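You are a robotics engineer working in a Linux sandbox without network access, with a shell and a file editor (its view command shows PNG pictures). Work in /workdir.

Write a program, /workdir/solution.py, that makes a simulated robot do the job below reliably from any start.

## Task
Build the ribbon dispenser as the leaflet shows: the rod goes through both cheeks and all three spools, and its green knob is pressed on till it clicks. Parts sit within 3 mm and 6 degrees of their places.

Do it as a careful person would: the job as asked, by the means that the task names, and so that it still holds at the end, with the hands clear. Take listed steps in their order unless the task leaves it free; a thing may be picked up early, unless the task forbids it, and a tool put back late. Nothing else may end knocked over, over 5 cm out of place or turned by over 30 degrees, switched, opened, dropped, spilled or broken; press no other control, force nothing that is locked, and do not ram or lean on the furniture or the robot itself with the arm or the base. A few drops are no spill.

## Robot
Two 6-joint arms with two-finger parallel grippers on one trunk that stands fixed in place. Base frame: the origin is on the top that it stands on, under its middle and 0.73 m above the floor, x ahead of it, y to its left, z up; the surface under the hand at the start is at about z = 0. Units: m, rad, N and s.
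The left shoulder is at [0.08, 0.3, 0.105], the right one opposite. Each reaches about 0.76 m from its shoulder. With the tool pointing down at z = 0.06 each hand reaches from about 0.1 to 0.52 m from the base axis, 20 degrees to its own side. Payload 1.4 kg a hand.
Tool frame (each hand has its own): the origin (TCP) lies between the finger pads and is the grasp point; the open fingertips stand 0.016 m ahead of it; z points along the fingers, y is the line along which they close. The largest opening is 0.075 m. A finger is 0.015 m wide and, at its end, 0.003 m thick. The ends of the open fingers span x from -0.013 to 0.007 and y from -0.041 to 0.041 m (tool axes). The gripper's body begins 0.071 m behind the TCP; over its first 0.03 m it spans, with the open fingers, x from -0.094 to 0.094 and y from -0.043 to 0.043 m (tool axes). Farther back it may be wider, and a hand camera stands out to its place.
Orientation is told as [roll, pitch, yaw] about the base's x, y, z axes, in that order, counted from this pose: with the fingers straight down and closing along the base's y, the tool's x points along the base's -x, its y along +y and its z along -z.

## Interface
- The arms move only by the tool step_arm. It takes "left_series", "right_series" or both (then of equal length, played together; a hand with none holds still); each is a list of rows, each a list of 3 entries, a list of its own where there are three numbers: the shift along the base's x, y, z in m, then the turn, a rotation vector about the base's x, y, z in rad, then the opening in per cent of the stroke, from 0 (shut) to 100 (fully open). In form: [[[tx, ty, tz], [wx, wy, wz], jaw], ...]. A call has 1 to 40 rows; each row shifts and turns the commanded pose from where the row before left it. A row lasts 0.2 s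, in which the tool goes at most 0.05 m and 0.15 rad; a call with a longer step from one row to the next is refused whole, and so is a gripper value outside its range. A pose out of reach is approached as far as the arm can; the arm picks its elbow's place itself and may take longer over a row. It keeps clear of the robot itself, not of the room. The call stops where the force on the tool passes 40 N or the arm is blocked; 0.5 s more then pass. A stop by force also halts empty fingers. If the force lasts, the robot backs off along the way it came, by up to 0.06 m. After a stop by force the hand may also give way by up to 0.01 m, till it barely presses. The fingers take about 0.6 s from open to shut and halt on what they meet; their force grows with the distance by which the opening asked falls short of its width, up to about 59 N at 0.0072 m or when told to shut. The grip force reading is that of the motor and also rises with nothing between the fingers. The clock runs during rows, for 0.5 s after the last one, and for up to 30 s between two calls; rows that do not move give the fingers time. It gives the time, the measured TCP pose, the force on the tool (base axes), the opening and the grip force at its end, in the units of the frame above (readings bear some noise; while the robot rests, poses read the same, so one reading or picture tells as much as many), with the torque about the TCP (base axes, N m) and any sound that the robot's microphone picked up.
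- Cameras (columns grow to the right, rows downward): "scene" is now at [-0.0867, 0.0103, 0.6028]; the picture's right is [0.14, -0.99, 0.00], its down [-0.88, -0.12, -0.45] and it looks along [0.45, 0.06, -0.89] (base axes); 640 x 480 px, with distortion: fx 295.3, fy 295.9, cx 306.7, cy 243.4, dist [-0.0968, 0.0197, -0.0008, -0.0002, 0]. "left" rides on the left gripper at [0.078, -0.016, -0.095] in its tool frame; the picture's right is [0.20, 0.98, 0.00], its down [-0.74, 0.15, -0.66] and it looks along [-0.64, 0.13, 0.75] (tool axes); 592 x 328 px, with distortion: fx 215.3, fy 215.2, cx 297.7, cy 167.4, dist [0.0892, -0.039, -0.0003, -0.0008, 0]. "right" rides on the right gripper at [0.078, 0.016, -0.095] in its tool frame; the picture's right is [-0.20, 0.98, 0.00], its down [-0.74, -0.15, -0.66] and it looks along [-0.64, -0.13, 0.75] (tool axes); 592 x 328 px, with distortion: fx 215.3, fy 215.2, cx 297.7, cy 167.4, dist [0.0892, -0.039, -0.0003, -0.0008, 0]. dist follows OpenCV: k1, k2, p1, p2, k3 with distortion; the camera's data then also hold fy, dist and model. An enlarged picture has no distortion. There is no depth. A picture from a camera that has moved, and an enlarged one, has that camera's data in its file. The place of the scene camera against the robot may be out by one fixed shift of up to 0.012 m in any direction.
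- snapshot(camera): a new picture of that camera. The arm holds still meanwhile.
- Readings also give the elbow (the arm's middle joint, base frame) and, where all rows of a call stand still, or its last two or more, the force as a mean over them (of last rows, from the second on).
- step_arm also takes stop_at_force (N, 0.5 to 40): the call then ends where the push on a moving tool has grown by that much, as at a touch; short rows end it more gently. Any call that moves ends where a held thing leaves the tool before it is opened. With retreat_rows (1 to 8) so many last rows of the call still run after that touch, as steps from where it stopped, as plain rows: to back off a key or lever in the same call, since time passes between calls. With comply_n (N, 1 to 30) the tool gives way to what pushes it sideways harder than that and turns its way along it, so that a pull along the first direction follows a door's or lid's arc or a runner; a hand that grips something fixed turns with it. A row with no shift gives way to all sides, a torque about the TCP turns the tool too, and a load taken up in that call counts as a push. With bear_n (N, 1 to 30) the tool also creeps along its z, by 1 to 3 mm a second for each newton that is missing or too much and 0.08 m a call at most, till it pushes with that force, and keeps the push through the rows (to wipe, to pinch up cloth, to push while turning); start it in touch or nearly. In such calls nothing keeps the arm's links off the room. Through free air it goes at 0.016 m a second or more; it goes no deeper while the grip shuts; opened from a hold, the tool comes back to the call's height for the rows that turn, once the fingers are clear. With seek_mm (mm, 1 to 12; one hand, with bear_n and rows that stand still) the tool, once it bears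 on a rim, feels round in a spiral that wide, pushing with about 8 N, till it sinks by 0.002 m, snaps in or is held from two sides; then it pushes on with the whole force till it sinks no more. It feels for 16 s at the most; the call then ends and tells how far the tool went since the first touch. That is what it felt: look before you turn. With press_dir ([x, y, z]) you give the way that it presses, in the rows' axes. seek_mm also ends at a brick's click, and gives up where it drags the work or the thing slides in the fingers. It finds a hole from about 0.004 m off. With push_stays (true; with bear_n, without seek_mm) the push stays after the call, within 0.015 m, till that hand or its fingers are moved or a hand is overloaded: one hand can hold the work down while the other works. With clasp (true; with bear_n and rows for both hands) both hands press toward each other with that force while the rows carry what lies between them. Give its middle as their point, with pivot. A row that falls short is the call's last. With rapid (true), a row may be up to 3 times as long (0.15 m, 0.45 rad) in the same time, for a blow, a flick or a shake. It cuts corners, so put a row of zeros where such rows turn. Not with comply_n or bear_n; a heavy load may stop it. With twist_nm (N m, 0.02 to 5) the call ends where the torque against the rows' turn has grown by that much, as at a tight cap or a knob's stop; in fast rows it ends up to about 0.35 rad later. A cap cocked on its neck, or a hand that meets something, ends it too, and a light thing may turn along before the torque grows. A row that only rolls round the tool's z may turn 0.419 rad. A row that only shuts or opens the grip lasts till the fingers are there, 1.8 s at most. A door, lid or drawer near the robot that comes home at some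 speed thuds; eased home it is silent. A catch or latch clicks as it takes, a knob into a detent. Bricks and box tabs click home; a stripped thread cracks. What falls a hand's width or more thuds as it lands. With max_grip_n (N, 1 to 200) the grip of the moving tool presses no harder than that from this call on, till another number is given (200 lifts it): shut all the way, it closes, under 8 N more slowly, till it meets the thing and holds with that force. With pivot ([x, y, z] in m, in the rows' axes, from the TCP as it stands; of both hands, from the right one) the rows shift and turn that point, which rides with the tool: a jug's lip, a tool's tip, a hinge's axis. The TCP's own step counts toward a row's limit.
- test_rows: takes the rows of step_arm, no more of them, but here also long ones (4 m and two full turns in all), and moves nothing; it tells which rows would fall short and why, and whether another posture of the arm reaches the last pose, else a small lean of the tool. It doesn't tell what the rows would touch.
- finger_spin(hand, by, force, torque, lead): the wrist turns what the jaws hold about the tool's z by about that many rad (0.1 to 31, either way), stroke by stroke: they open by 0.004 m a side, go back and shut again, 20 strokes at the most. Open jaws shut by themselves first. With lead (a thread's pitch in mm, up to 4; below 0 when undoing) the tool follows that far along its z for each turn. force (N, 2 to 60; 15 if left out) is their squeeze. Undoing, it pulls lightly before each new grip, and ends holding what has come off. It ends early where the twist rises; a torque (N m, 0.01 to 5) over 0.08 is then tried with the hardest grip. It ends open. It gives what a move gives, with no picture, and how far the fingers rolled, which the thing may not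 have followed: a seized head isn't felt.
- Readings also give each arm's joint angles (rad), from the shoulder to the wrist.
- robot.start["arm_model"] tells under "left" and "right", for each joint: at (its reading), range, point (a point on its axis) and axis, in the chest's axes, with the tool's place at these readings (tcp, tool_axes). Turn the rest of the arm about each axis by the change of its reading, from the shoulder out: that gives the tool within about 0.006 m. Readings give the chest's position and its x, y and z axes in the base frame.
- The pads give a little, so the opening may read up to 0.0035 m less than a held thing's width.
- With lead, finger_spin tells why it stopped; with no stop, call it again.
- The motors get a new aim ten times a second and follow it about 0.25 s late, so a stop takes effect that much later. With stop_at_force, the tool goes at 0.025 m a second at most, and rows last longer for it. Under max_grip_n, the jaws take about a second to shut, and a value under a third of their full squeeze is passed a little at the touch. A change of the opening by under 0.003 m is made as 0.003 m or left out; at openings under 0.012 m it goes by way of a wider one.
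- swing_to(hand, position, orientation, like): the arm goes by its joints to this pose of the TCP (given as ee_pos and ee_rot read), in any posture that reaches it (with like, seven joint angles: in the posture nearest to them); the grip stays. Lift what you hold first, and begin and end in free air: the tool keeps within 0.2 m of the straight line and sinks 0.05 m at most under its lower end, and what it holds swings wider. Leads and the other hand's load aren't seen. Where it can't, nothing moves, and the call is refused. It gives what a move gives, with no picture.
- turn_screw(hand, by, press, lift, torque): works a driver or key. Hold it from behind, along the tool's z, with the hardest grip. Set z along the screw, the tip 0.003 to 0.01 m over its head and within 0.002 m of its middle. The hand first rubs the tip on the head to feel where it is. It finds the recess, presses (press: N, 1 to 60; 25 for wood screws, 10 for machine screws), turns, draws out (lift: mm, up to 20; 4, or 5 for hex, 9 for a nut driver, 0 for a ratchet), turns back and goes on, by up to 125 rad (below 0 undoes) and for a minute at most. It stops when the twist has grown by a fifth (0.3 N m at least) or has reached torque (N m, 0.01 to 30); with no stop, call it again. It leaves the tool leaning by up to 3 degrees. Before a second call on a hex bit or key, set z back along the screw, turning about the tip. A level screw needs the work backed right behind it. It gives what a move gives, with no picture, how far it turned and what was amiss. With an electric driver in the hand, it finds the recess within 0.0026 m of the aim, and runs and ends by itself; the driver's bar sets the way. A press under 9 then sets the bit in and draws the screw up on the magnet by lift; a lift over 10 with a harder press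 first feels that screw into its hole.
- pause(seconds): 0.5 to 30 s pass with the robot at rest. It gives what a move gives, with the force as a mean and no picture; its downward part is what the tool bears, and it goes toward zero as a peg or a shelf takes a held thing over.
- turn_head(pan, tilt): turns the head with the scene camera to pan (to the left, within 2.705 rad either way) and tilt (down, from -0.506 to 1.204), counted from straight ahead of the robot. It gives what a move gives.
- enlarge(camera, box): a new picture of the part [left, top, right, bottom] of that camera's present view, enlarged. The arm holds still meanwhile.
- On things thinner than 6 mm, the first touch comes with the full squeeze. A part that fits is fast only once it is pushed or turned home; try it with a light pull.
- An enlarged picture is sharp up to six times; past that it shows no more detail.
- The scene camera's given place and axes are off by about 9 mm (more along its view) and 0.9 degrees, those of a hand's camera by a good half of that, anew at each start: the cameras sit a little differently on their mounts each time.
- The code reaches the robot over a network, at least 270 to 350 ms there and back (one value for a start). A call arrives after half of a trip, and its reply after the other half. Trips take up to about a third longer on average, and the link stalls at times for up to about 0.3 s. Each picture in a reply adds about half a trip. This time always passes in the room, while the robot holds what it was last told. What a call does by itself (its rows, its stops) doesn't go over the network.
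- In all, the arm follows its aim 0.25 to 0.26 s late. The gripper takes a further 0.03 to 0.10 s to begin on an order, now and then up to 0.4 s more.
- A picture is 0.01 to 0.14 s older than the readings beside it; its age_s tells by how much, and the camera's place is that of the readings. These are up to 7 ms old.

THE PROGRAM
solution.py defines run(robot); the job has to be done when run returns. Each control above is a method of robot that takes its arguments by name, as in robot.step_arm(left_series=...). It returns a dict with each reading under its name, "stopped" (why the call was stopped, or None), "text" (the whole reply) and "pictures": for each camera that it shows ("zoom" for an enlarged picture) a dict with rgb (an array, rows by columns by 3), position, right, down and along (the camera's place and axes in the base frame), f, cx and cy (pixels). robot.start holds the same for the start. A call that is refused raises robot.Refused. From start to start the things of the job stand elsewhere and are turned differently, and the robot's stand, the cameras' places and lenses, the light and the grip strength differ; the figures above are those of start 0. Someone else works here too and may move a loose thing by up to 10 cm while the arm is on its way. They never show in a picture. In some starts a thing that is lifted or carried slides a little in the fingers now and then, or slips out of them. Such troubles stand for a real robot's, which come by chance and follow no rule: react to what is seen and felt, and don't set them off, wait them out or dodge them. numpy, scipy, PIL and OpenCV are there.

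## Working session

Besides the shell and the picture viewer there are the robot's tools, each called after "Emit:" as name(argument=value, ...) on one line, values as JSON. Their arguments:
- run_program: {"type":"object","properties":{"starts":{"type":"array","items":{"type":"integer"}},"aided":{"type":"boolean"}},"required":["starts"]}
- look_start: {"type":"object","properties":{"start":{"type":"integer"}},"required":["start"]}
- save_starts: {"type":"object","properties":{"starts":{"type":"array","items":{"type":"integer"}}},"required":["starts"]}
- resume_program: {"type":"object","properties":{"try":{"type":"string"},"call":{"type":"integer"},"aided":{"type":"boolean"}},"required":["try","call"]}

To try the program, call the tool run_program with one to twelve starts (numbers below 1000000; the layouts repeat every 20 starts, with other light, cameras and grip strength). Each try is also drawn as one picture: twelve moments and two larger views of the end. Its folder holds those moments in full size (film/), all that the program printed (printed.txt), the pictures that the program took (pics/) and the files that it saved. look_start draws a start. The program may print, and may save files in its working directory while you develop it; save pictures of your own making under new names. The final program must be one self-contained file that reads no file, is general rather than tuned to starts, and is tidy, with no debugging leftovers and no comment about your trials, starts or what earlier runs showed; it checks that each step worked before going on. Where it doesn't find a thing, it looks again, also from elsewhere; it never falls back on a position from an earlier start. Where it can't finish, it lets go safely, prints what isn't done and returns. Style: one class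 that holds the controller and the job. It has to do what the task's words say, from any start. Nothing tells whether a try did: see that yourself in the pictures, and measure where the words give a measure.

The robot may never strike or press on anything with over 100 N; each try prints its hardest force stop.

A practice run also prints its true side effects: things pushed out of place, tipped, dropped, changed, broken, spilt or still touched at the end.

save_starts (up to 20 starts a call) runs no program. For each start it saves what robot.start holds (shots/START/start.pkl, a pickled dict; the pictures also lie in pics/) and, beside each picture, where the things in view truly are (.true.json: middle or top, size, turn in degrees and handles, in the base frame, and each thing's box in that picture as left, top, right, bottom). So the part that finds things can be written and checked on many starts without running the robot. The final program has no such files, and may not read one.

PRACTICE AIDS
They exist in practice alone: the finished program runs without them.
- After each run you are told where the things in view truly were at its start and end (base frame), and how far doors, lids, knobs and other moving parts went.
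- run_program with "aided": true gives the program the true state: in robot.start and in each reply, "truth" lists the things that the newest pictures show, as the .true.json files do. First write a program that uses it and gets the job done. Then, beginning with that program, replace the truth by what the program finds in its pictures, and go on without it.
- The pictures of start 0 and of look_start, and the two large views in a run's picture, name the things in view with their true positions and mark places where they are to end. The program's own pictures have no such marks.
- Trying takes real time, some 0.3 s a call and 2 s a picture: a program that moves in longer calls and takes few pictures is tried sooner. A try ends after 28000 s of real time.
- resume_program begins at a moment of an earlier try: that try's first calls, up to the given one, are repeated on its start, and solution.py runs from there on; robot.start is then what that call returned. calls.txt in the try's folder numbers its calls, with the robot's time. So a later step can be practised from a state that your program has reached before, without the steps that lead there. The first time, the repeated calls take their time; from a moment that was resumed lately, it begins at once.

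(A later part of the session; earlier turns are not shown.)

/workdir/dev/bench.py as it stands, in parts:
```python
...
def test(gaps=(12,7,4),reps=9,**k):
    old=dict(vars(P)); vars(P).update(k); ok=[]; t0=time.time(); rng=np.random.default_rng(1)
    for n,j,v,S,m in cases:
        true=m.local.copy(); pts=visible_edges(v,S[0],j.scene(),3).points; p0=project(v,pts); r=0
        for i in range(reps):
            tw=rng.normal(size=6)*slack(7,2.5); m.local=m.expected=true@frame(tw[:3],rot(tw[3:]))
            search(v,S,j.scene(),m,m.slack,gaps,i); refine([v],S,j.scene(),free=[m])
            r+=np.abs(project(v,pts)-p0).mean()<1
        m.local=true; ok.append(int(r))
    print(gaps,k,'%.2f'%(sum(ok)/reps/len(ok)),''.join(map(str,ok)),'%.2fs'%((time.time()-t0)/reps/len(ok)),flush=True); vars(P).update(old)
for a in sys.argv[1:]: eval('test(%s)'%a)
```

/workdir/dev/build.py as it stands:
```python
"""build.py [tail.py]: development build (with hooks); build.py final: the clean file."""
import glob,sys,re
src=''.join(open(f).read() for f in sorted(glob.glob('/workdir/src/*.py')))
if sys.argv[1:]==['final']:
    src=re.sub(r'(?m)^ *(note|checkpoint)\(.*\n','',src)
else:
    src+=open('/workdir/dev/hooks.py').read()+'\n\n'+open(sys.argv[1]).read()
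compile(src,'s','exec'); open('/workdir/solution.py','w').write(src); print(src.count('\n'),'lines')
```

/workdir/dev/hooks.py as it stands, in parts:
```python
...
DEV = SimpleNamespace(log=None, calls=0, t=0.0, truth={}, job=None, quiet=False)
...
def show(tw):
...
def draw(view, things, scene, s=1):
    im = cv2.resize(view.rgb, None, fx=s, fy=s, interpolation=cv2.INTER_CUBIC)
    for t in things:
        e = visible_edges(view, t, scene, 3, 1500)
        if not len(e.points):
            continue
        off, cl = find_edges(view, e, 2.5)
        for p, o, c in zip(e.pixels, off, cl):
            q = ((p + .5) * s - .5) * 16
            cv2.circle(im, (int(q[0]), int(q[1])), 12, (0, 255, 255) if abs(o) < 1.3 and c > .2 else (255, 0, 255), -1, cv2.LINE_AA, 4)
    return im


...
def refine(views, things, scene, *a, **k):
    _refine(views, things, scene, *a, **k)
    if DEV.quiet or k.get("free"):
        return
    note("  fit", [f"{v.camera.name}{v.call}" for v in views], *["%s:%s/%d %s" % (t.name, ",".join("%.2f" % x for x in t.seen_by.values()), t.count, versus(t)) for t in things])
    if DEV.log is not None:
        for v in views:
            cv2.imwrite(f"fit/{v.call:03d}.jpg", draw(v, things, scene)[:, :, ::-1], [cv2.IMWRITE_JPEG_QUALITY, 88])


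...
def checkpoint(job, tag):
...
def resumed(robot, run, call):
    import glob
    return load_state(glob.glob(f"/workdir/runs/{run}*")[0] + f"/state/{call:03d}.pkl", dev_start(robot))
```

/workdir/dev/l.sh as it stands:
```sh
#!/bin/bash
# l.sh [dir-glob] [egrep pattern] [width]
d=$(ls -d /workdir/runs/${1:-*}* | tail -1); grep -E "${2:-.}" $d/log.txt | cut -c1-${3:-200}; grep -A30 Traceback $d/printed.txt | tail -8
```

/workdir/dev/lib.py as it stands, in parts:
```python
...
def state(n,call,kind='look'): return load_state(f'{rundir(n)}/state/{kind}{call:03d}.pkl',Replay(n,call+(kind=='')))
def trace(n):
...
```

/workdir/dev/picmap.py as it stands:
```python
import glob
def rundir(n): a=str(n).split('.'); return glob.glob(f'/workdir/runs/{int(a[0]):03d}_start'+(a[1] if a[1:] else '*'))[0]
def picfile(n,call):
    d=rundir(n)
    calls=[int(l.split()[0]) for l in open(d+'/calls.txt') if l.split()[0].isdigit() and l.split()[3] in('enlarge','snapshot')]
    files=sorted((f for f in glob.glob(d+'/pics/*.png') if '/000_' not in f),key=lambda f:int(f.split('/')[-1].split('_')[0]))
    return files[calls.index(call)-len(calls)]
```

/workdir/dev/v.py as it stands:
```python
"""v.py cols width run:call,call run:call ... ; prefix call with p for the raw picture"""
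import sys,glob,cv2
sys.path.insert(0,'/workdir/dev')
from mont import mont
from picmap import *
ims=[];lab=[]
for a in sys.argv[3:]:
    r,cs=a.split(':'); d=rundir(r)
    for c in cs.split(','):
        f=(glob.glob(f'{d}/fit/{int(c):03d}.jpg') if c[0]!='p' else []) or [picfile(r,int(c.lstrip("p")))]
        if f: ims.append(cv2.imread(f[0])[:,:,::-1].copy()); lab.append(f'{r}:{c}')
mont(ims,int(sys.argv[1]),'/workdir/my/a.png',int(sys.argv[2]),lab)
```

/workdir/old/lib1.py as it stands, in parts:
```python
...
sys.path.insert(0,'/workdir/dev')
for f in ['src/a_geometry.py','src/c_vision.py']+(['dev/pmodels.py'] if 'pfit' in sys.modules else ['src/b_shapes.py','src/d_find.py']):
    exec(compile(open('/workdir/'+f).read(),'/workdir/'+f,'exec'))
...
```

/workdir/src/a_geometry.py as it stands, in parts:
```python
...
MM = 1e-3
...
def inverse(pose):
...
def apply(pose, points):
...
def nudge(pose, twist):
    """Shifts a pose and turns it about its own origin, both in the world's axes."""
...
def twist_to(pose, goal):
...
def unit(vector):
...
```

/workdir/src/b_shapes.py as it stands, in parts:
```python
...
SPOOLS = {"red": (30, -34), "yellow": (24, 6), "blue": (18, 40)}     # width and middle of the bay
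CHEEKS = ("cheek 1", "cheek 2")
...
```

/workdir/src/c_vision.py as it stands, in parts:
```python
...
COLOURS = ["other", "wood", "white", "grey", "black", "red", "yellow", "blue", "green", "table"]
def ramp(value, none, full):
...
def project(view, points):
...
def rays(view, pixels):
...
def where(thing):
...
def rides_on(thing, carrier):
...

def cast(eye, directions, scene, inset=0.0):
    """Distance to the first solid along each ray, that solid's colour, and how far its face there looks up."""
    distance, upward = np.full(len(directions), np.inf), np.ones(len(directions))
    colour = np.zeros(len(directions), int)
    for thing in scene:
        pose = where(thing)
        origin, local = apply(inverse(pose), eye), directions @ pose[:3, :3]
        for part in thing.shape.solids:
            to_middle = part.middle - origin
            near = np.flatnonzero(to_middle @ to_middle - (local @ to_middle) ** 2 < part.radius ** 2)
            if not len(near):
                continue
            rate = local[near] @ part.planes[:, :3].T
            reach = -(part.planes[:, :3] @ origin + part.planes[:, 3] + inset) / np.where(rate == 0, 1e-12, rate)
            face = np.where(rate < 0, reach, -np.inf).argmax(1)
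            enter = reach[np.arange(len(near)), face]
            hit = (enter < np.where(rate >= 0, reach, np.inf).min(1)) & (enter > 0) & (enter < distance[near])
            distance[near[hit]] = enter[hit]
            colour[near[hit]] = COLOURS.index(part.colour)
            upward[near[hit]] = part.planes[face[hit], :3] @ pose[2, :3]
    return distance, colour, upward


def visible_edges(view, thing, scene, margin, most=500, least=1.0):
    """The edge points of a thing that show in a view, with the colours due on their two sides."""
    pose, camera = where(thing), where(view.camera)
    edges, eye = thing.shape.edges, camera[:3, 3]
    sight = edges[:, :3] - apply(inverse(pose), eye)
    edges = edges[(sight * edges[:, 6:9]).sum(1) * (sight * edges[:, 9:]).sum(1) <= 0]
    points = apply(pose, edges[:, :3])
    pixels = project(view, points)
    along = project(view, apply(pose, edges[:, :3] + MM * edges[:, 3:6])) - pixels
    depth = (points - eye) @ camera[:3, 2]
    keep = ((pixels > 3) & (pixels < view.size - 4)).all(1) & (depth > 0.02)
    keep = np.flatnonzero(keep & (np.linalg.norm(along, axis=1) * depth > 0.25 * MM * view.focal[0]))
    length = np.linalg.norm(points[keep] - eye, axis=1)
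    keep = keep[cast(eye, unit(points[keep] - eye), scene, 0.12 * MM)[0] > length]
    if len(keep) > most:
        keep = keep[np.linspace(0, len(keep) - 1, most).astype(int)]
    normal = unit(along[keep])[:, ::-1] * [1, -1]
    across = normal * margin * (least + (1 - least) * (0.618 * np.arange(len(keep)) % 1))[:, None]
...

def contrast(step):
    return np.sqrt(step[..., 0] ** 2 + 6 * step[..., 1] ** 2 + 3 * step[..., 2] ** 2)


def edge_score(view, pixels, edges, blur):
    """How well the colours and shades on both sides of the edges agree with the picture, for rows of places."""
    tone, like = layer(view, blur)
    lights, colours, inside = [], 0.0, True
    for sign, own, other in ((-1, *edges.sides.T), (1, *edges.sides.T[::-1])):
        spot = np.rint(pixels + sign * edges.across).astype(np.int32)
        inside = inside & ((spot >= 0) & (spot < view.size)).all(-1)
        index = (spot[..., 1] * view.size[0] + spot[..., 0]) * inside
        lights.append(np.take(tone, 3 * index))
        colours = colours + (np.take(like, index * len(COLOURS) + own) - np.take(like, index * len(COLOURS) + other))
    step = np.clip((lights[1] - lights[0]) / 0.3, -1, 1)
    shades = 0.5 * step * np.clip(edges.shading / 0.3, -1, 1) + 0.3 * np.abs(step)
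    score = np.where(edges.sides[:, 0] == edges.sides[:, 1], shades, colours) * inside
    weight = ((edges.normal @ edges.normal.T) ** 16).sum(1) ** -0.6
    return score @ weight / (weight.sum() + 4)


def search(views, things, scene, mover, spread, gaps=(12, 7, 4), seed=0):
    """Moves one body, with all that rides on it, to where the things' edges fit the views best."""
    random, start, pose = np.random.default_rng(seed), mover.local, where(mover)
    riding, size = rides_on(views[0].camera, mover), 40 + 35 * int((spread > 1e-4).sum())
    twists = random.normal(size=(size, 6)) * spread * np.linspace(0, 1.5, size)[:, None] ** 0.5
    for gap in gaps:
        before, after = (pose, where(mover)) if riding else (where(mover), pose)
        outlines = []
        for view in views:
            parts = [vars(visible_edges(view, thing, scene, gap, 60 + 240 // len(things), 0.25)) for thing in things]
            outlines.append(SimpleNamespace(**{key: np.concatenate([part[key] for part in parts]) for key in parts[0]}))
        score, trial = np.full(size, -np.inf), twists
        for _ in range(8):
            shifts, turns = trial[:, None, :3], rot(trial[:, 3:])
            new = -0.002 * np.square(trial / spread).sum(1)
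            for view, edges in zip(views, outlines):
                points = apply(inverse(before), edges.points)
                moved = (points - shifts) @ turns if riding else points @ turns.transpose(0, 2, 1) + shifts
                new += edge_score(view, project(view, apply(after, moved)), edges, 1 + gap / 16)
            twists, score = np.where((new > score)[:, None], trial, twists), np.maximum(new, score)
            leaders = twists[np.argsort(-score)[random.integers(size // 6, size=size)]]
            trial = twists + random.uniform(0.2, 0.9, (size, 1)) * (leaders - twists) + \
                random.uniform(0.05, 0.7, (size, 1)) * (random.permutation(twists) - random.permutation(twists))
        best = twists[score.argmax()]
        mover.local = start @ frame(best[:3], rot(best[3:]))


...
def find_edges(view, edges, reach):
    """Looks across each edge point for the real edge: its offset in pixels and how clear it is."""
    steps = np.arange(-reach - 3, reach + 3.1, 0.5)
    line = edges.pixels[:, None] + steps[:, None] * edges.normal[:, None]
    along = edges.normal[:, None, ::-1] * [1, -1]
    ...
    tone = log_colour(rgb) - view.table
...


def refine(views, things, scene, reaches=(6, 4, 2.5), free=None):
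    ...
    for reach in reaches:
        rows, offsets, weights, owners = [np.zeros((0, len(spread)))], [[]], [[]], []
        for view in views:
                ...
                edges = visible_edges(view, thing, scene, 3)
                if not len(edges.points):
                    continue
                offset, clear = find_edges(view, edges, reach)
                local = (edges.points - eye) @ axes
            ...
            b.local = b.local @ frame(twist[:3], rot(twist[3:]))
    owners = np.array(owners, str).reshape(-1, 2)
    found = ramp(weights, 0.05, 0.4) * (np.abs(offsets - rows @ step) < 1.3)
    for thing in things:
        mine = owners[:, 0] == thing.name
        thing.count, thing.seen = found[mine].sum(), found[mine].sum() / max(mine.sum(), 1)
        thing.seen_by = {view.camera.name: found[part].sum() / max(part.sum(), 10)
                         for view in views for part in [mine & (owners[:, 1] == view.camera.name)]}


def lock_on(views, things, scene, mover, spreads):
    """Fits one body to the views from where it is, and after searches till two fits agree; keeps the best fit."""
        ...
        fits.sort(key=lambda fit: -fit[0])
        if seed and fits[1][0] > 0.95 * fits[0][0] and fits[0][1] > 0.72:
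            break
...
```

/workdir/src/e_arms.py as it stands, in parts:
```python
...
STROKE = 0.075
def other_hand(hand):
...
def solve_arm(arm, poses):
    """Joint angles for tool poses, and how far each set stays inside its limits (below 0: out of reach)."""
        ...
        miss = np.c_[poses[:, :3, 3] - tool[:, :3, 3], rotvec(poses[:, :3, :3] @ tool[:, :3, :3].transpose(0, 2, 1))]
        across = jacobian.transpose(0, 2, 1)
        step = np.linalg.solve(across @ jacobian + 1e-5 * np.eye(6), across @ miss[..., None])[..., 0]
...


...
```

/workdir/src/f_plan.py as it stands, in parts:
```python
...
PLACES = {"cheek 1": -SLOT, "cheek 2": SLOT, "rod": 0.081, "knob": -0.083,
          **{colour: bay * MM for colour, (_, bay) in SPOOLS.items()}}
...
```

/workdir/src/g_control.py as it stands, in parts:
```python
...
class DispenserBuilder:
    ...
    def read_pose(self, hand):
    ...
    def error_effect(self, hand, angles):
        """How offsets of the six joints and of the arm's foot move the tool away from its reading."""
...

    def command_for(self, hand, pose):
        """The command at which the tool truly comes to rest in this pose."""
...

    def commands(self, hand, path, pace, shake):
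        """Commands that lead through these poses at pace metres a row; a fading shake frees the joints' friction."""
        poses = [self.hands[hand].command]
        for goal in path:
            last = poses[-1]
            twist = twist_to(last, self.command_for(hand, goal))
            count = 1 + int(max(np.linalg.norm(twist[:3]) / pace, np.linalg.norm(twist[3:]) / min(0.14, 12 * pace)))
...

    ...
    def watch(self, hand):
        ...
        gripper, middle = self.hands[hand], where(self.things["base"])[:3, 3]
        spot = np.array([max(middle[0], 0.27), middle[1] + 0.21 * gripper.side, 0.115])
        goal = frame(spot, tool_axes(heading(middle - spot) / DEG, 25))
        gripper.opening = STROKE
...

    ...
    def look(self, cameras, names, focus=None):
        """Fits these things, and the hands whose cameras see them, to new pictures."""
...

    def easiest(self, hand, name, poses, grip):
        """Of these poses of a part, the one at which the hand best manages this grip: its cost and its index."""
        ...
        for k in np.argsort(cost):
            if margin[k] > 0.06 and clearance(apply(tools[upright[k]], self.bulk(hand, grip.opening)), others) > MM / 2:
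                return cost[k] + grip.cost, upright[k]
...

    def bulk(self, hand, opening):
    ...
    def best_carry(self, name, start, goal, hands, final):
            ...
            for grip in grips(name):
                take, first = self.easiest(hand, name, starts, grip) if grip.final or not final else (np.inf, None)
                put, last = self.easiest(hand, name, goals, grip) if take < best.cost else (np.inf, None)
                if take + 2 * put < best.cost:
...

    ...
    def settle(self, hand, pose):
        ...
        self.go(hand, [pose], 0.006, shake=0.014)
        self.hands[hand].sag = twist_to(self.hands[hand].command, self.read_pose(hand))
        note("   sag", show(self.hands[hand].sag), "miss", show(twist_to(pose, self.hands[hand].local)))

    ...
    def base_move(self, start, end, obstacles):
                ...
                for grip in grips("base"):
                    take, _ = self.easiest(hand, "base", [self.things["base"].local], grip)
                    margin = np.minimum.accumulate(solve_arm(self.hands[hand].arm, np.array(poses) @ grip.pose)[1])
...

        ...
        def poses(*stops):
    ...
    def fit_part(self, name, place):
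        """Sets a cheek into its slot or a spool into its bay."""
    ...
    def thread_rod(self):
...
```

View /workdir/my/a.png

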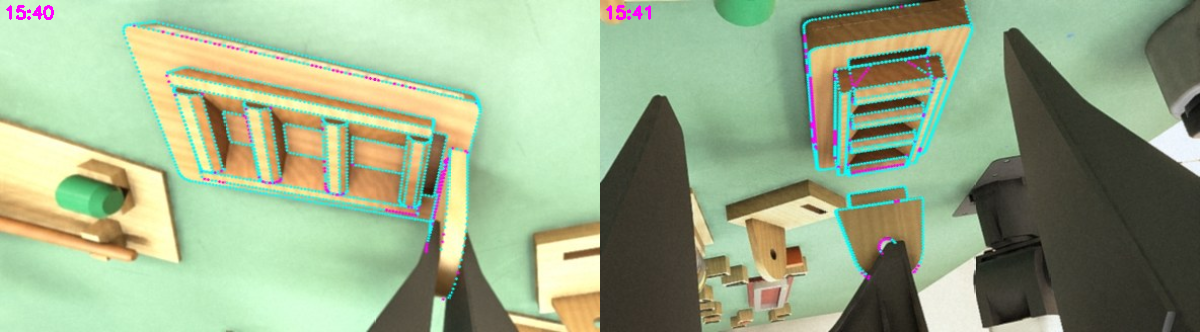

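```bash
cd /workdir && cat > dev/t11.py <<'EOF'
from lib import *
run,h,c0,c1=sys.argv[1],sys.argv[2],int(sys.argv[3]),int(sys.argv[4])
j=state(run,c0); cmd=j.hands[h].command
for c,name,k,r in trace(run):
    if c<c0 or c>c1 or name!='step_arm': continue
    for row in k.get(h+'_series',[]): cmd=nudge(cmd,np.r_[row[0],row[1]])
    j.reading=r; print(c,show(twist_to(cmd,j.read_pose(h))),r[h+'_ft_force'],r[h+'_moment'],[l for l in r['text'].split('\n') if not l.startswith(('left_','right_','chest','head','t:')) and 'joints allow' not in l])
EOF
python3 dev/t11.py 16 left 66 90; ls runs/016*/film
```

```text
69 (0.5 -1.1 -0.9 | 0.1 -0.3 -0.3) [-0.6, 0.7, -0.7] [0.0, 0.0, 0.02] []
70 (6.4 2.0 4.7 | -1.8 0.4 -0.3) [-0.2, -1.7, 0.0] [0.05, -0.04, 0.03] []
71 (6.1 1.2 9.6 | -2.5 0.3 -0.5) [0.5, -1.3, 1.6] [0.01, -0.04, -0.02] []
72 (6.0 3.5 5.5 | -2.0 0.5 -0.3) [-1.0, 0.8, -0.1] [-0.02, 0.02, 0.0] []
73 (6.9 0.1 9.6 | -2.6 0.3 -0.4) [0.4, 0.2, 1.6] [0.03, 0.0, 0.01] []
74 (7.7 1.9 14.1 | -2.9 -0.3 -0.6) [0.3, 0.7, 3.5] [0.06, -0.03, -0.01] []
75 (5.9 1.6 4.2 | -1.6 0.6 -0.4) [0.2, -3.4, 0.2] [0.03, 0.03, 0.03] []
79 (6.9 3.1 5.5 | -2.0 0.5 -0.6) [-0.3, 0.8, -1.3] [0.01, 0.04, 0.01] []
83 (5.9 2.3 6.8 | -2.3 0.1 -0.3) [-2.3, 5.1, -2.3] [-0.02, -0.05, 0.03] []
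84 (11.2 5.5 12.3 | -3.8 0.9 -0.7) [-0.2, 1.0, 0.0] [0.03, 0.0, -0.03] []
85 (11.5 4.6 16.5 | -4.4 0.7 -0.6) [0.9, -0.5, 2.1] [0.07, -0.04, 0.02] []
86 (12.4 6.4 12.1 | -4.0 0.9 -0.6) [0.3, 0.0, -0.3] [-0.01, -0.03, -0.03] []
87 (13.0 4.4 16.7 | -5.0 0.7 -0.5) [-0.5, 0.1, 1.6] [0.03, -0.03, 0.04] []
88 (12.9 6.4 21.0 | -5.0 0.2 -1.3) [-1.4, 2.8, 2.4] [0.09, -0.01, -0.01] []
89 (11.2 5.7 10.8 | -3.9 1.1 -1.0) [0.9, -3.3, 1.3] [0.05, -0.03, 0.03] []
00_0s.png
01_13s.png
02_40s.png
03_62s.png
04_87s.png
05_109s.png
06_130s.png
07_158s.png
08_190s.png
09_225s.png
10_271s.png
11_309s.png
```

View /workdir/runs/016_start32/film.png

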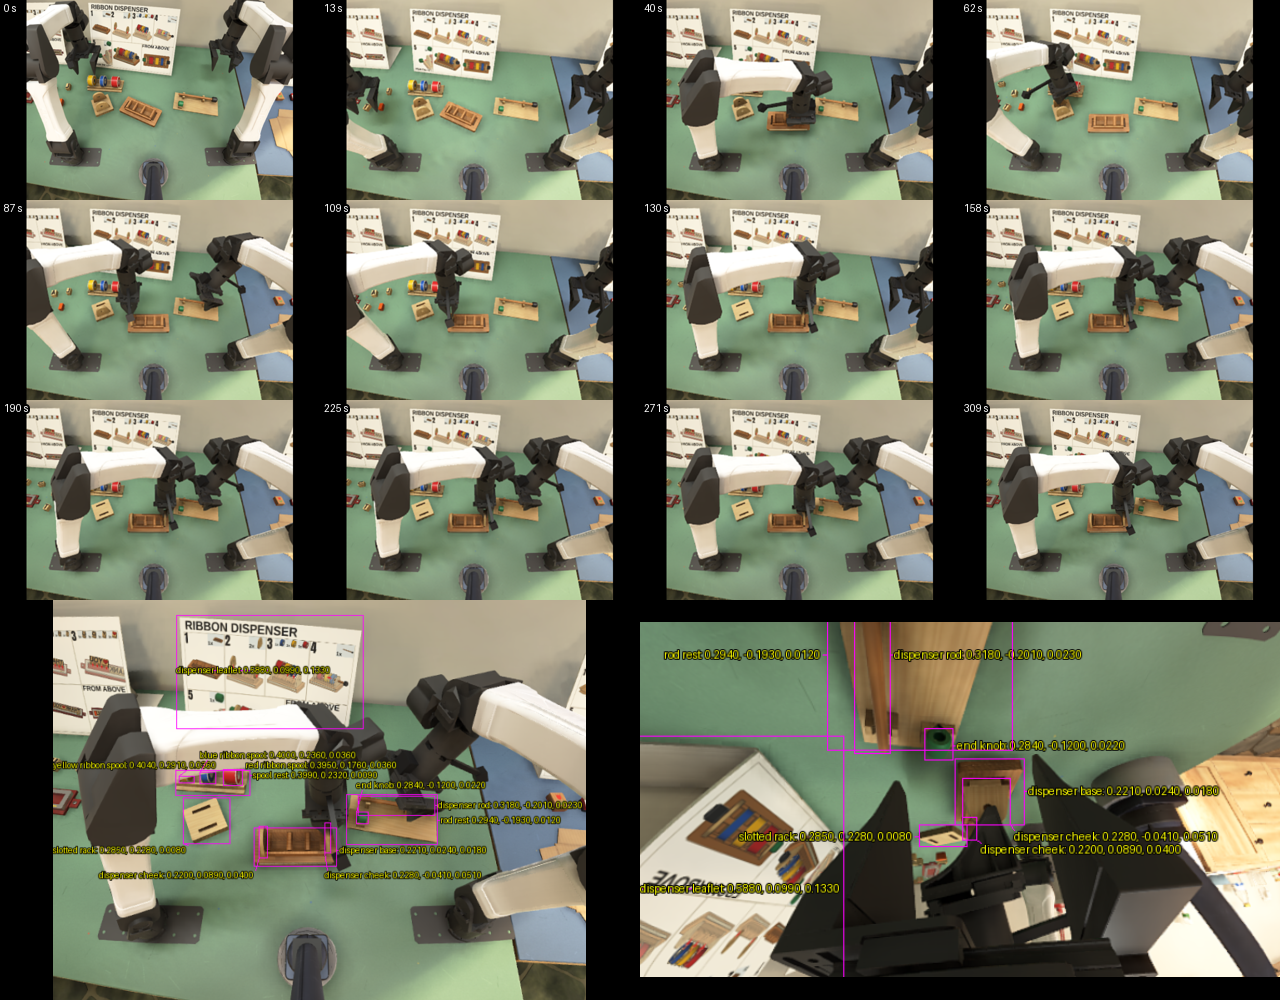

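```bash
cd /workdir && python3 - <<'EOF'
s=open('src/g_control.py').read()
s=s.replace('''        spot = np.array([max(middle[0], 0.27), middle[1] + 0.21 * gripper.side, 0.115])
''','''        busy = np.clip((self.hands[other_hand(hand)].local[1, 3] - middle[1]) * gripper.side, 0, 0.08)
        spot = np.array([max(middle[0], 0.27), middle[1] + (0.21 + busy) * gripper.side, 0.115])
''')
open('src/g_control.py','w').write(s)
s=open('dev/hooks.py').read()
s=s.replace('''    import glob
    return load_state''','''    import glob
    DEV.calls = call
    return load_state''')
open('dev/hooks.py','w').write(s)
EOF
cat > dev/r_b.py <<'EOF'
def run(robot):
    job = resumed(robot, "016", 52)
    for name in (*CHEEKS[1:], *SPOOLS):
        checkpoint(job, name)
        job.fit_part(name, PLACES[name])
    checkpoint(job, "rod")
    job.thread_rod()
EOF
python3 dev/build.py dev/r_b.py
```

```text
1399 lines
```

Emit:
resume_program(try="016_start32", call=52, aided=true)

```text
start 32: the program crashed; ended at 162 s after 26 calls; force stops 0; side effects: none; picture: runs/017_start32/film.png
truly, at the start (base frame, m): dispenser base middle [0.254, 0.055, 0.018], turned 64.0 degrees; red ribbon spool middle [0.395, 0.176, 0.036], turned 86.0 degrees; yellow ribbon spool middle [0.404, 0.291, 0.036], turned 86.0 degrees; blue ribbon spool middle [0.4, 0.236, 0.036], turned 86.0 degrees; dispenser cheek middle [0.261, 0.217, 0.037], turned 26.0 degrees; dispenser cheek middle [0.308, 0.239, 0.037], turned 26.0 degrees; dispenser rod middle [0.318, -0.201, 0.023], turned -97.0 degrees; end knob middle [0.284, -0.12, 0.022], turned 86.0 degrees; spool rest middle [0.399, 0.232, 0.009], turned -94.0 degrees; letter l type block middle [0.386, 0.414, 0.012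], turned -84.0 degrees; slotted rack middle [0.285, 0.228, 0.008], turned -64.0 degrees; lock wedge middle [0.296, 0.424, 0.011], turned -86.0 degrees; rod rest middle [0.294, -0.193, 0.012], turned -101.0 degrees; letter a type block middle [0.373, 0.486, 0.012], turned -80.0 degrees; letter t type block middle [0.293, 0.495, 0.012], turned -105.0 degrees; dispenser leaflet middle [0.588, 0.099, 0.133], turned -99.0 degrees
truly, at the end (base frame, m): dispenser base middle [0.22, 0.021, 0.018], turned -90.0 degrees; red ribbon spool middle [0.395, 0.176, 0.036], turned 86.0 degrees; yellow ribbon spool middle [0.404, 0.291, 0.036], turned 86.0 degrees; blue ribbon spool middle [0.4, 0.236, 0.036], turned 86.0 degrees; dispenser cheek middle [0.22, -0.045, 0.04], turned 90.0 degrees; dispenser cheek middle [0.221, 0.087, 0.04], turned 90.0 degrees; dispenser rod middle [0.318, -0.201, 0.023], turned -97.0 degrees; end knob middle [0.284, -0.12, 0.022], turned 86.0 degrees; rod rest middle [0.294, -0.193, 0.012], turned -101.0 degrees; slotted rack middle [0.285, 0.228, 0.008], turned -64.0 degrees; spool rest middle [0.399, 0.232, 0.009], turned -94.0 degrees; dispenser leaflet middle [0.588, 0.099, 0.133], turned -99.0 degrees
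Traceback (most recent call last):
  File "solution.py", line 1397, in run
    job.fit_part(name, PLACES[name])
    ~~~~~~~~~~~~^^^^^^^^^^^^^^^^^^^^
  File "solution.py", line 1208, in fit_part
    hand, seat = self.fetch(name, frame((place, 0, AXIS)), HANDS)
                 ~~~~~~~~~~^^^^^^^^^^^^^^^^^^^^^^^^^^^^^^^^^^^^^^
  File "solution.py", line 1180, in fetch
    raise RuntimeError(f"the {name} is out of reach")
RuntimeError: the red is out of reach
```

```bash
cd /workdir && dev/l.sh 017 "TIP|SEAT|corner|carry|CHECK|STOP"
```

```text
[52 0] CHECKPOINT cheek 2
[52 0] carry cheek 2 left 0.8879853837488461
[70 148]    corner (0.5 -2.2 3.6 | -6.4 0.2 0.0)
[75 155] SEAT cheek 2 (-0.4 -0.1 0.1 | 0.3 -0.9 -0.3)
[78 162] CHECKPOINT red
    job.fit_part(name, PLACES[name])
    ~~~~~~~~~~~~^^^^^^^^^^^^^^^^^^^^
  File "solution.py", line 1208, in fit_part
    hand, seat = self.fetch(name, frame((place, 0, AXIS)), HANDS)
                 ~~~~~~~~~~^^^^^^^^^^^^^^^^^^^^^^^^^^^^^^^^^^^^^^
  File "solution.py", line 1180, in fetch
    raise RuntimeError(f"the {name} is out of reach")
RuntimeError: the red is out of reach
```

```bash
cd /workdir && python3 - <<'EOF'
s=open('src/g_control.py').read()
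s=s.replace("def easiest(self, hand, name, poses, grip):","def easiest(self, hand, name, poses, grip, opening):").replace("self.bulk(hand, grip.opening)","self.bulk(hand, opening)")
s=s.replace("self.easiest(hand, name, starts, grip)","self.easiest(hand, name, starts, grip, grip.opening)").replace("self.easiest(hand, name, goals, grip)","self.easiest(hand, name, goals, grip, grip.width + 0.005)").replace('[self.things["base"].local], grip)','[self.things["base"].local], grip, STROKE)')
open('src/g_control.py','w').write(s)
EOF
sed -i 's/"016", 52/"017", 78/; s/(\*CHEEKS\[1:\], \*SPOOLS)/SPOOLS/' dev/r_b.py; python3 dev/build.py dev/r_b.py; tail -2 runs/017*/calls.txt
```

```text
1399 lines
77 160.6 s step_arm
78 162.2 s step_arm
```

Emit:
resume_program(try="017_start32", call=78, aided=true)

```text
start 32: the program ran to its end; ended at 477 s after 113 calls; force stops 0; side effects: rb rod is still touched; picture: runs/018_start32/film.png
truly, at the start (base frame, m): dispenser base middle [0.254, 0.055, 0.018], turned 64.0 degrees; red ribbon spool middle [0.395, 0.176, 0.036], turned 86.0 degrees; yellow ribbon spool middle [0.404, 0.291, 0.036], turned 86.0 degrees; blue ribbon spool middle [0.4, 0.236, 0.036], turned 86.0 degrees; dispenser cheek middle [0.261, 0.217, 0.037], turned 26.0 degrees; dispenser cheek middle [0.308, 0.239, 0.037], turned 26.0 degrees; dispenser rod middle [0.318, -0.201, 0.023], turned -97.0 degrees; end knob middle [0.284, -0.12, 0.022], turned 86.0 degrees; spool rest middle [0.399, 0.232, 0.009], turned -94.0 degrees; letter l type block middle [0.386, 0.414, 0.012], turned -84.0 degrees; slotted rack middle [0.285, 0.228, 0.008], turned -64.0 degrees; lock wedge middle [0.296, 0.424, 0.011], turned -86.0 degrees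; rod rest middle [0.294, -0.193, 0.012], turned -101.0 degrees; letter a type block middle [0.373, 0.486, 0.012], turned -80.0 degrees; letter t type block middle [0.293, 0.495, 0.012], turned -105.0 degrees; dispenser leaflet middle [0.588, 0.099, 0.133], turned -99.0 degrees
truly, at the end (base frame, m): dispenser base middle [0.233, 0.208, 0.018], turned -94.0 degrees; red ribbon spool middle [0.235, 0.241, 0.048], turned -127.0 degrees; yellow ribbon spool middle [0.232, 0.201, 0.048], turned -127.0 degrees; blue ribbon spool middle [0.23, 0.167, 0.048], turned -4.0 degrees; dispenser cheek middle [0.228, 0.143, 0.04], turned 86.0 degrees; dispenser cheek middle [0.238, 0.273, 0.04], turned 86.0 degrees; dispenser rod middle [0.22, 0.053, 0.057], turned 18.0 degrees; end knob middle [0.284, -0.12, 0.022], turned 77.0 degrees; slotted rack middle [0.315, 0.316, 0.008], turned -116.0 degrees; spool rest middle [0.399, 0.232, 0.009], turned -94.0 degrees; rod rest middle [0.294, -0.193, 0.012], turned -101.0 degrees; lock wedge middle [0.296, 0.424, 0.011], turned -86.0 degrees; letter l type block middle [0.386, 0.414, 0.012], turned -84.0 degrees; letter t type block middle [0.293, 0.495, 0.012], turned -105.0 degrees; letter a type block middle [0.373, 0.486, 0.012], turned -80.0 degrees; dispenser leaflet middle [0.588, 0.099, 0.133], turned -99.0 degrees
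```

```bash
cd /workdir && dev/l.sh 018 "TIP|SEAT|corner|carry|CHECK|STOP"
```

```text
[78 0] CHECKPOINT red
[78 0] carry red left 0.29861477086235855
[99 211] SEAT red (-0.5 -0.0 -1.1 | 0.3 0.3 -0.0)
[102 220] CHECKPOINT yellow
[102 220] carry yellow left 0.3789875321743771
[123 271] SEAT yellow (0.5 -0.2 -0.9 | 0.1 0.6 0.1)
[126 281] CHECKPOINT blue
[126 281] carry blue left 0.6611563153343762
[147 331] SEAT blue (0.1 0.1 -0.1 | -0.0 0.5 0.5)
[150 343] CHECKPOINT rod
[150 343] carry rod right 0.10853043055049842
[162 370] CHECKPOINT rod held
[166 373] TIP 92 [94.56 -0.24 -2.88] [57.29 -1.    0.11] [219.46  21.16]
[170 388] TIP 80 [81.17 -2.04 -2.05] [57.29  0.51 -0.41] [219.4   21.16]
[174 401] TIP 76 [76.48 -4.31 -3.29] [57.29  0.37  0.23] [219.37  21.14]
[178 416] TIP 55 [69.08 -2.82 -1.48] [57.29  0.5  -0.29] [219.32  28.64]
[183 433] TIP -52 [-9.41 -3.   19.6 ] [ 55.5    7.19 -12.26] [214.3   53.81]
[187 456] TIP -80 [-49.66 -11.75  20.  ] [ 56.29   1.71 -10.56] [213.87  60.66]
[191 475] TIP -82 [-30.8   -4.78  17.85] [56.84 -2.79 -6.65] [221.32  77.23]
[191 475] CHECKPOINT rod in
```

```bash
cd /workdir && dev/l.sh 018 "^\[(16[3-9]|17[0-4]) " 900 | sed -E 's/ (cheek 1|red|yellow|blue):[^)]*\)//g' | cut -c1-260; python3 dev/v.py 3 600 18:164,165,166,172,173,174
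```

```text
[163 373]   step 7  r [ 219.  -243.    42.3] F[0.9 0.7 0.4] g22.7/51 
[163 373]    sag (-0.8 -0.5 0.3 | -0.1 -0.1 0.0) miss (-2.0 -0.1 -1.5 | -0.3 0.0 0.5)
[166 373]    lock base [1479, 1451]
[166 373]    lock left hand [970, 885, 884, 883, 882, 880, 877]
[166 373]    lock right hand [194, 190, 172]
[166 373]    lock rod [247, 240, 240, 240, 119]
[166 373]   fit ['scene164', 'left165', 'right166'] base:0.88,0.72,0.78/789 err(-0.6 0.2 -0.5 y-0.1) cheek 2:0.90,0.64,0.88/183 err(-0.5 0.2 -0.1 y-0.1) rod:0.87,0.23,0.44/257 err(-1.6 0.6 0.9 y56.9)
[166 373]    hand left (-2.8 -2.9 0.4 | 0.3 -0.9 0.2) error (0.2 4.1 -2.6 | 1.3 2.9 -2.7) [0.209, -0.279, 2.084, 1.255, 1.143, -1.534]
[166 373]    hand right (-1.3 -2.7 -3.0 | -0.0 0.0 -0.4) error (-3.8 0.7 4.7 | 4.0 3.6 -2.9) [0.075, -0.468, 2.515, 1.021, 1.045, -1.545]
[166 373] TIP 92 [94.56 -0.24 -2.88] [57.29 -1.    0.11] [219.46  21.16]
[167 388]   step 8  r [ 221.6 -227.6   43.6] F[ 0.1 -0.4 -0.1] g22.7/51 
[167 388]    sag (-0.6 -0.0 0.2 | -0.1 -0.0 0.0) miss (-1.0 -0.1 -1.7 | -0.3 0.3 0.3)
[170 388]    lock base [1542, 1539]
[170 388]    lock left hand [982, 887, 886, 886, 885, 884, 883]
[170 388]    lock right hand [185, 180]
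[170 388]    lock rod [281, 280, 246]
[170 388]   fit ['scene168', 'left169', 'right170'] base:0.86,0.74,0.79/782 err(-0.6 0.2 -0.5 y-0.1) cheek 2:0.89,0.73,0.81/183 err(-0.7 0.3 -0.2 y-0.1) rod:0.83,0.62,0.91/283 err(-1.1 1.0 -0.1 y43.4)
[170 388]    hand left (-0.7 -0.3 -0.2 | -0.0 -0.2 0.1) error (-0.4 3.8 -2.9 | 1.3 2.7 -2.6) [0.209, -0.279, 2.084, 1.255, 1.143, -1.534]
[170 388]    hand right (0.8 1.0 -0.1 | 0.2 -0.0 0.1) error (-3.4 0.7 4.1 | 3.9 3.9 -2.6) [0.166, -0.457, 2.506, 0.977, 1.051, -1.461]
[170 388] TIP 80 [81.17 -2.04 -2.05] [57.29  0.51 -0.41] [219.4   21.16]
[171 401]   step 6  r [ 219.8 -222.6   44.4] F[-1.2 -0.6 -0.6] g22.7/51 
[171 401]    sag (-2.0 0.0 -1.0 | -0.1 0.3 -0.1) miss (-2.7 -0.5 -2.7 | -0.2 0.5 0.1)
[174 401]    lock base [1420, 1409]
[174 401]    lock left hand [992, 887, 882, 876, 873, 870, 859]
[174 401]    lock right hand [199, 197]
[174 401]    lock rod [295, 294]
[174 401]   fit ['scene172', 'left173', 'right174'] base:0.88,0.75,0.75/794 err(-0.6 0.1 -0.5 y-0.1) cheek 2:0.87,0.77,0.81/188 err(-0.7 0.2 -0.2 y-0.1) rod:0.92,0.68,0.93/327 err(-1.5 0.7 0.7 y-24.7)
[174 401]    hand left (-0.2 0.0 0.1 | 0.0 -0.1 0.0) error (-0.6 3.8 -2.8 | 1.3 2.7 -2.6) [0.209, -0.279, 2.084, 1.255, 1.143, -1.534]
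[174 401]    hand right (-0.7 -0.3 0.2 | -0.1 -0.1 0.1) error (-4.4 0.1 4.1 | 3.6 4.0 -2.4) [0.208, -0.471, 2.508, 0.963, 1.065, -1.405]
[174 401] TIP 76 [76.48 -4.31 -3.29] [57.29  0.37  0.23] [219.37  21.14]
```

View /workdir/my/a.png

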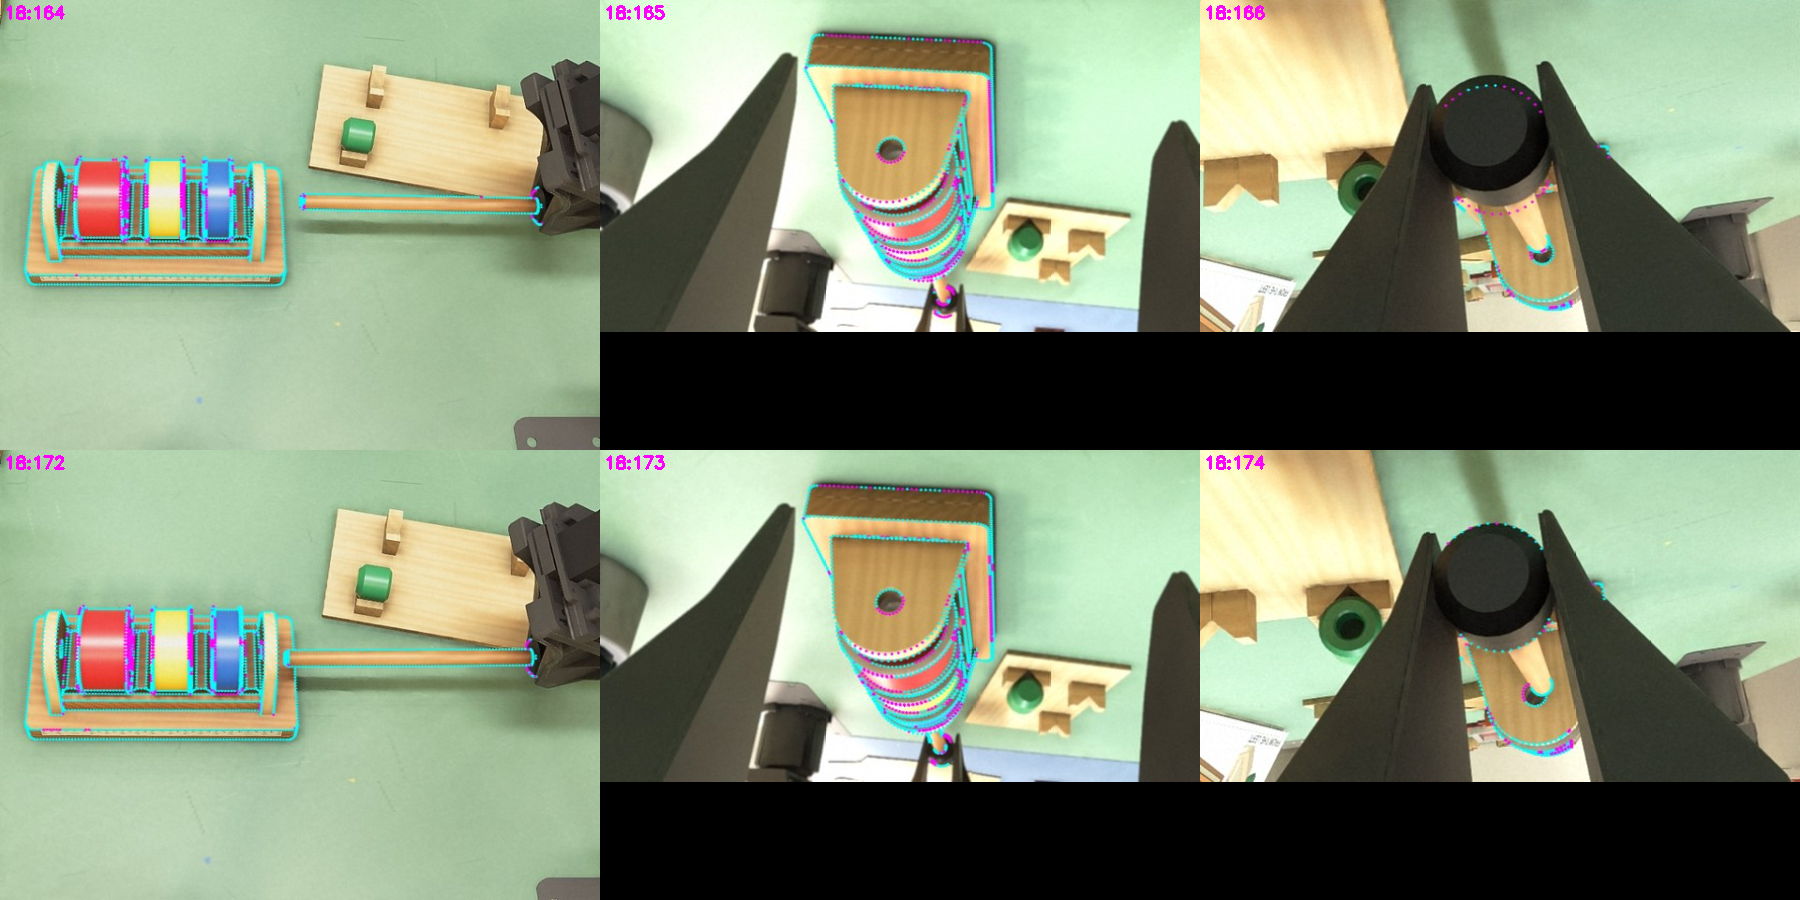

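```bash
cd /workdir && python3 - <<'EOF'
s=open('src/c_vision.py').read()
a=s.index('def cast('); b=s.index('def contrast(')
s=s[:a]+'''def cast(eye, directions, scene, inset=0.0):
    """Distance to the first solid along each ray, that solid's colour, and how far its face there looks up."""
    distance, upward = np.full(len(directions), np.inf), np.ones(len(directions))
    colour = np.zeros(len(directions), int)
    for thing in scene:
        pose, solids = where(thing), thing.shape.solids
        origin, local = apply(inverse(pose), eye), directions @ pose[:3, :3]
        middles = np.array([part.middle for part in solids]) - origin
        passes = (middles @ local.T) ** 2 > ((middles ** 2).sum(1) - [part.radius ** 2 for part in solids])[:, None]
        for k in np.flatnonzero(passes.any(1)):
            near, planes = np.flatnonzero(passes[k]), solids[k].planes
            rate = local[near] @ planes[:, :3].T + 1e-12
            reach = -(planes[:, :3] @ origin + planes[:, 3] + inset) / rate
            face = np.where(rate < 0, reach, -np.inf).argmax(1)
            enter = reach[np.arange(len(near)), face]
            hit = (enter < np.where(rate >= 0, reach, np.inf).min(1)) & (enter > 0) & (enter < distance[near])
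            distance[near[hit]] = enter[hit]
            colour[near[hit]] = COLOURS.index(solids[k].colour)
            upward[near[hit]] = planes[face[hit], :3] @ pose[2, :3]
    return distance, colour, upward


def visible_edges(view, things, scene, margin, most=600, least=1.0):
    """The edge points of things that show in a view, with the colours and shades due on their two sides."""
    camera, found = where(view.camera), []
    eye = camera[:3, 3]
    for owner, thing in enumerate(things):
        pose, edges = where(thing), thing.shape.edges
        sight = edges[:, :3] - apply(inverse(pose), eye)
        edges = edges[(sight * edges[:, 6:9]).sum(1) * (sight * edges[:, 9:]).sum(1) <= 0]
        points = apply(pose, edges[:, :3])
        pixels = project(view, points)
        along = project(view, apply(pose, edges[:, :3] + MM * edges[:, 3:6])) - pixels
        depth = (points - eye) @ camera[:3, 2]
        keep = ((pixels > 3) & (pixels < view.size - 4)).all(1) & (depth > 0.02)
        keep = np.flatnonzero(keep & (np.linalg.norm(along, axis=1) * depth > 0.25 * MM * view.focal[0]))
        keep = keep[np.linspace(0, len(keep) - 1, min(most, len(keep))).astype(int)]
        found.append((points[keep], pixels[keep], unit(along[keep])[:, ::-1] * [1, -1], np.full(len(keep), owner)))
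    found = [np.concatenate(column) for column in zip(*found)]
    clear = cast(eye, unit(found[0] - eye), scene, 0.12 * MM)[0] > np.linalg.norm(found[0] - eye, axis=1)
    points, pixels, normal, owner = (column[clear] for column in found)
    across = normal * margin * (least + (1 - least) * (0.618 * np.arange(len(points)) % 1))[:, None]
    beside = rays(view, np.vstack([pixels - across, pixels + across]))
    _, sides, upward = (values.reshape(2, -1) for values in cast(eye, beside, scene))
    shows = (sides != COLOURS.index("black")).any(0)
    return SimpleNamespace(points=points[shows], pixels=pixels[shows], normal=normal[shows], owner=owner[shows],
                           across=across[shows], sides=sides.T[shows], shading=(upward[1] - upward[0])[shows])


'''+s[b:]
s=s.replace('''        outlines = []
        for view in views:
            parts = [vars(visible_edges(view, thing, scene, gap, 60 + 240 // len(things), 0.25)) for thing in things]
            outlines.append(SimpleNamespace(**{key: np.concatenate([part[key] for part in parts]) for key in parts[0]}))
''','''        outlines = [visible_edges(view, things, scene, gap, 130 + 500 // len(things), 0.25) for view in views]
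        for edges in outlines:
            edges.weight = ((edges.normal @ edges.normal.T) ** 16).sum(1) ** -0.6
''')
s=s.replace('''    weight = ((edges.normal @ edges.normal.T) ** 16).sum(1) ** -0.6
    return score @ weight / (weight.sum() + 4)''','''    return score @ edges.weight / (edges.weight.sum() + 4)''')
a=s.index('        rows, offsets, weights, owners = [np'); b=s.index('        drift = ')
s=s[:a]+'''        measures = []
        for index, view in enumerate(views):
            eye, axes = where(view.camera)[:3, 3], where(view.camera)[:3, :3]
            edges = visible_edges(view, things, scene, 3)
            local = (edges.points - eye) @ axes
            pull = edges.normal * view.focal / local[:, 2:]
            pull = np.c_[pull, -(pull * local[:, :2]).sum(1) / local[:, 2]] @ axes.T
            row = np.zeros((len(local), len(spread)))
            for name, b in bodies.items():
                sign = np.array([float(rides_on(thing, b)) - rides_on(view.camera, b) for thing in things])
                own = sign[edges.owner, None] * pull @ where(b)[:3, :3]
                row[:, slot[name]] = np.c_[own, np.cross(apply(inverse(where(b)), edges.points), own)]
            measures.append((row * spread, *find_edges(view, edges, reach), edges.owner, np.full(len(row), index)))
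        rows, offsets, weights, owners, sources = (np.concatenate(column) for column in zip(*measures))
'''+s[b:]
a=s.index('    owners = np.array(owners, str)'); b=s.index('def lock_on')
s=s[:a]+'''    found = ramp(weights, 0.05, 0.4) * (np.abs(offsets - rows @ step) < 1.3)
    for owner, thing in enumerate(things):
        parts = [found[(owners == owner) & (sources == index)] for index in range(len(views))]
        thing.count = found[owners == owner].sum()
        thing.seen = thing.count / max((owners == owner).sum(), 10)
        thing.seen_by = {view.camera.name: (part.sum(), len(part)) for view, part in zip(views, parts)}


'''+s[b:]
s=s.replace('''    steps = np.arange(-reach - 3''','''    if not len(edges.points):
        return np.zeros((2, 0))
    steps = np.arange(-reach - 3''')
s=s.replace("if seed and fits[1][0] > 0.95 * fits[0][0] and fits[0][1] > 0.72:","if seed and fits[0][1] > 0.7 and (seed > 1 or fits[1][0] > 0.95 * fits[0][0]):")
open('src/c_vision.py','w').write(s)
s=open('src/g_control.py').read()
a=s.index('    def command_for'); b=s.index('    def commands')
s=s[:a]+'''    def aims(self, hand, poses):
        """The commands at which the tool truly comes to rest in these poses."""
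        gripper, read = self.hands[hand], poses
        for _ in range(3 if poses else 0):
            angles, margin = solve_arm(gripper.arm, read)
            angles[margin < -0.3] = self.angles(hand)
            read = [nudge(pose, -self.error_effect(hand, row) @ gripper.errors) for pose, row in zip(poses, angles)]
        return [nudge(pose, -gripper.sag) for pose in read]

'''+s[b:]
s=s.replace('''        for goal in path:
            last = poses[-1]
            twist = twist_to(last, self.command_for(hand, goal))''','''        for goal in self.aims(hand, path):
            last, twist = poses[-1], twist_to(poses[-1], goal)''')
s=s.replace("self.hands[hand].sag = twist_to(self.hands[hand].command, self.read_pose(hand))","self.hands[hand].sag += 0.75 * (twist_to(self.hands[hand].command, self.read_pose(hand)) - self.hands[hand].sag)")
open('src/g_control.py','w').write(s)
s=open('src/e_arms.py').read()
s=s.replace('''        across = jacobian''','''        if np.abs(miss).max() < 1e-5:
            break
        across = jacobian''')
open('src/e_arms.py','w').write(s)
s=open('dev/hooks.py').read()
s=s.replace("visible_edges(view, t, scene, 3, 1500)","visible_edges(view, [t], scene, 3, 1500)").replace('''",".join("%.2f" % x for x in t.seen_by.values())''','''",".join("%.2f" % (a / max(b, 1)) for a, b in t.seen_by.values())''')
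open('dev/hooks.py','w').write(s)
EOF
sed -i 's/visible_edges(v,S\[0\],/visible_edges(v,S[:1],/; s/search(v,S/search([v],S/; s/old=dict(vars(P)); vars(P).update(k); //; s/; vars(P).update(old)//' dev/bench.py
cat > dev/t12.py <<'EOF'
from lib import *
import cProfile,pstats
j=state(18,168); a,k=j.extra
pr=cProfile.Profile(); pr.enable(); j.look(*a,**k); pr.disable()
pstats.Stats(pr).sort_stats('tottime').print_stats(7)
EOF
export OMP_NUM_THREADS=1; python3 dev/bench.py "" & python3 dev/t12.py | cut -c1-150 | grep -v "^$"; wait
```

```text
   lock base [1095, 1086]
   lock left hand [555, 513, 510]
   lock right hand [132, 130, 113]
   lock rod [285, 283]
  fit ['scene168', 'left169', 'right170'] base:0.86,0.75,0.58/351  cheek 1:0.94,0.80,0.00/257  cheek 2:0.89,0.66,0.74/185  red:0.49,0.69,0.93/239  yel
   hand left (-0.7 0.0 -0.7 | -0.2 -0.3 0.0) error (-0.5 4.1 -3.4 | 1.1 2.6 -2.7) [0.209, -0.279, 2.084, 1.255, 1.143, -1.534]
   hand right (0.4 1.5 0.8 | 0.0 0.1 0.0) error (-3.8 1.2 5.0 | 3.7 4.1 -2.7) [0.166, -0.457, 2.506, 0.977, 1.051, -1.461]
         357772 function calls (349335 primitive calls) in 2.479 seconds
   Ordered by: internal time
   List reduced from 325 to 7 due to restriction <7>
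   ncalls  tottime  percall  cumtime  percall filename:lineno(function)
      150    0.462    0.003    0.759    0.005 all:366(cast)
    14313    0.438    0.000    0.438    0.000 {method 'reduce' of 'numpy.ufunc' objects}
      192    0.234    0.001    0.769    0.004 all:419(edge_score)
        6    0.211    0.035    1.504    0.251 all:435(search)
      840    0.166    0.000    0.249    0.000 all:309(project)
     4876    0.161    0.000    0.163    0.000 all:36(apply)
     1155    0.091    0.000    0.091    0.000 {method 'take' of 'numpy.ndarray' objects}
(12, 7, 4) {} 0.97 99999998999999995 0.32s
```

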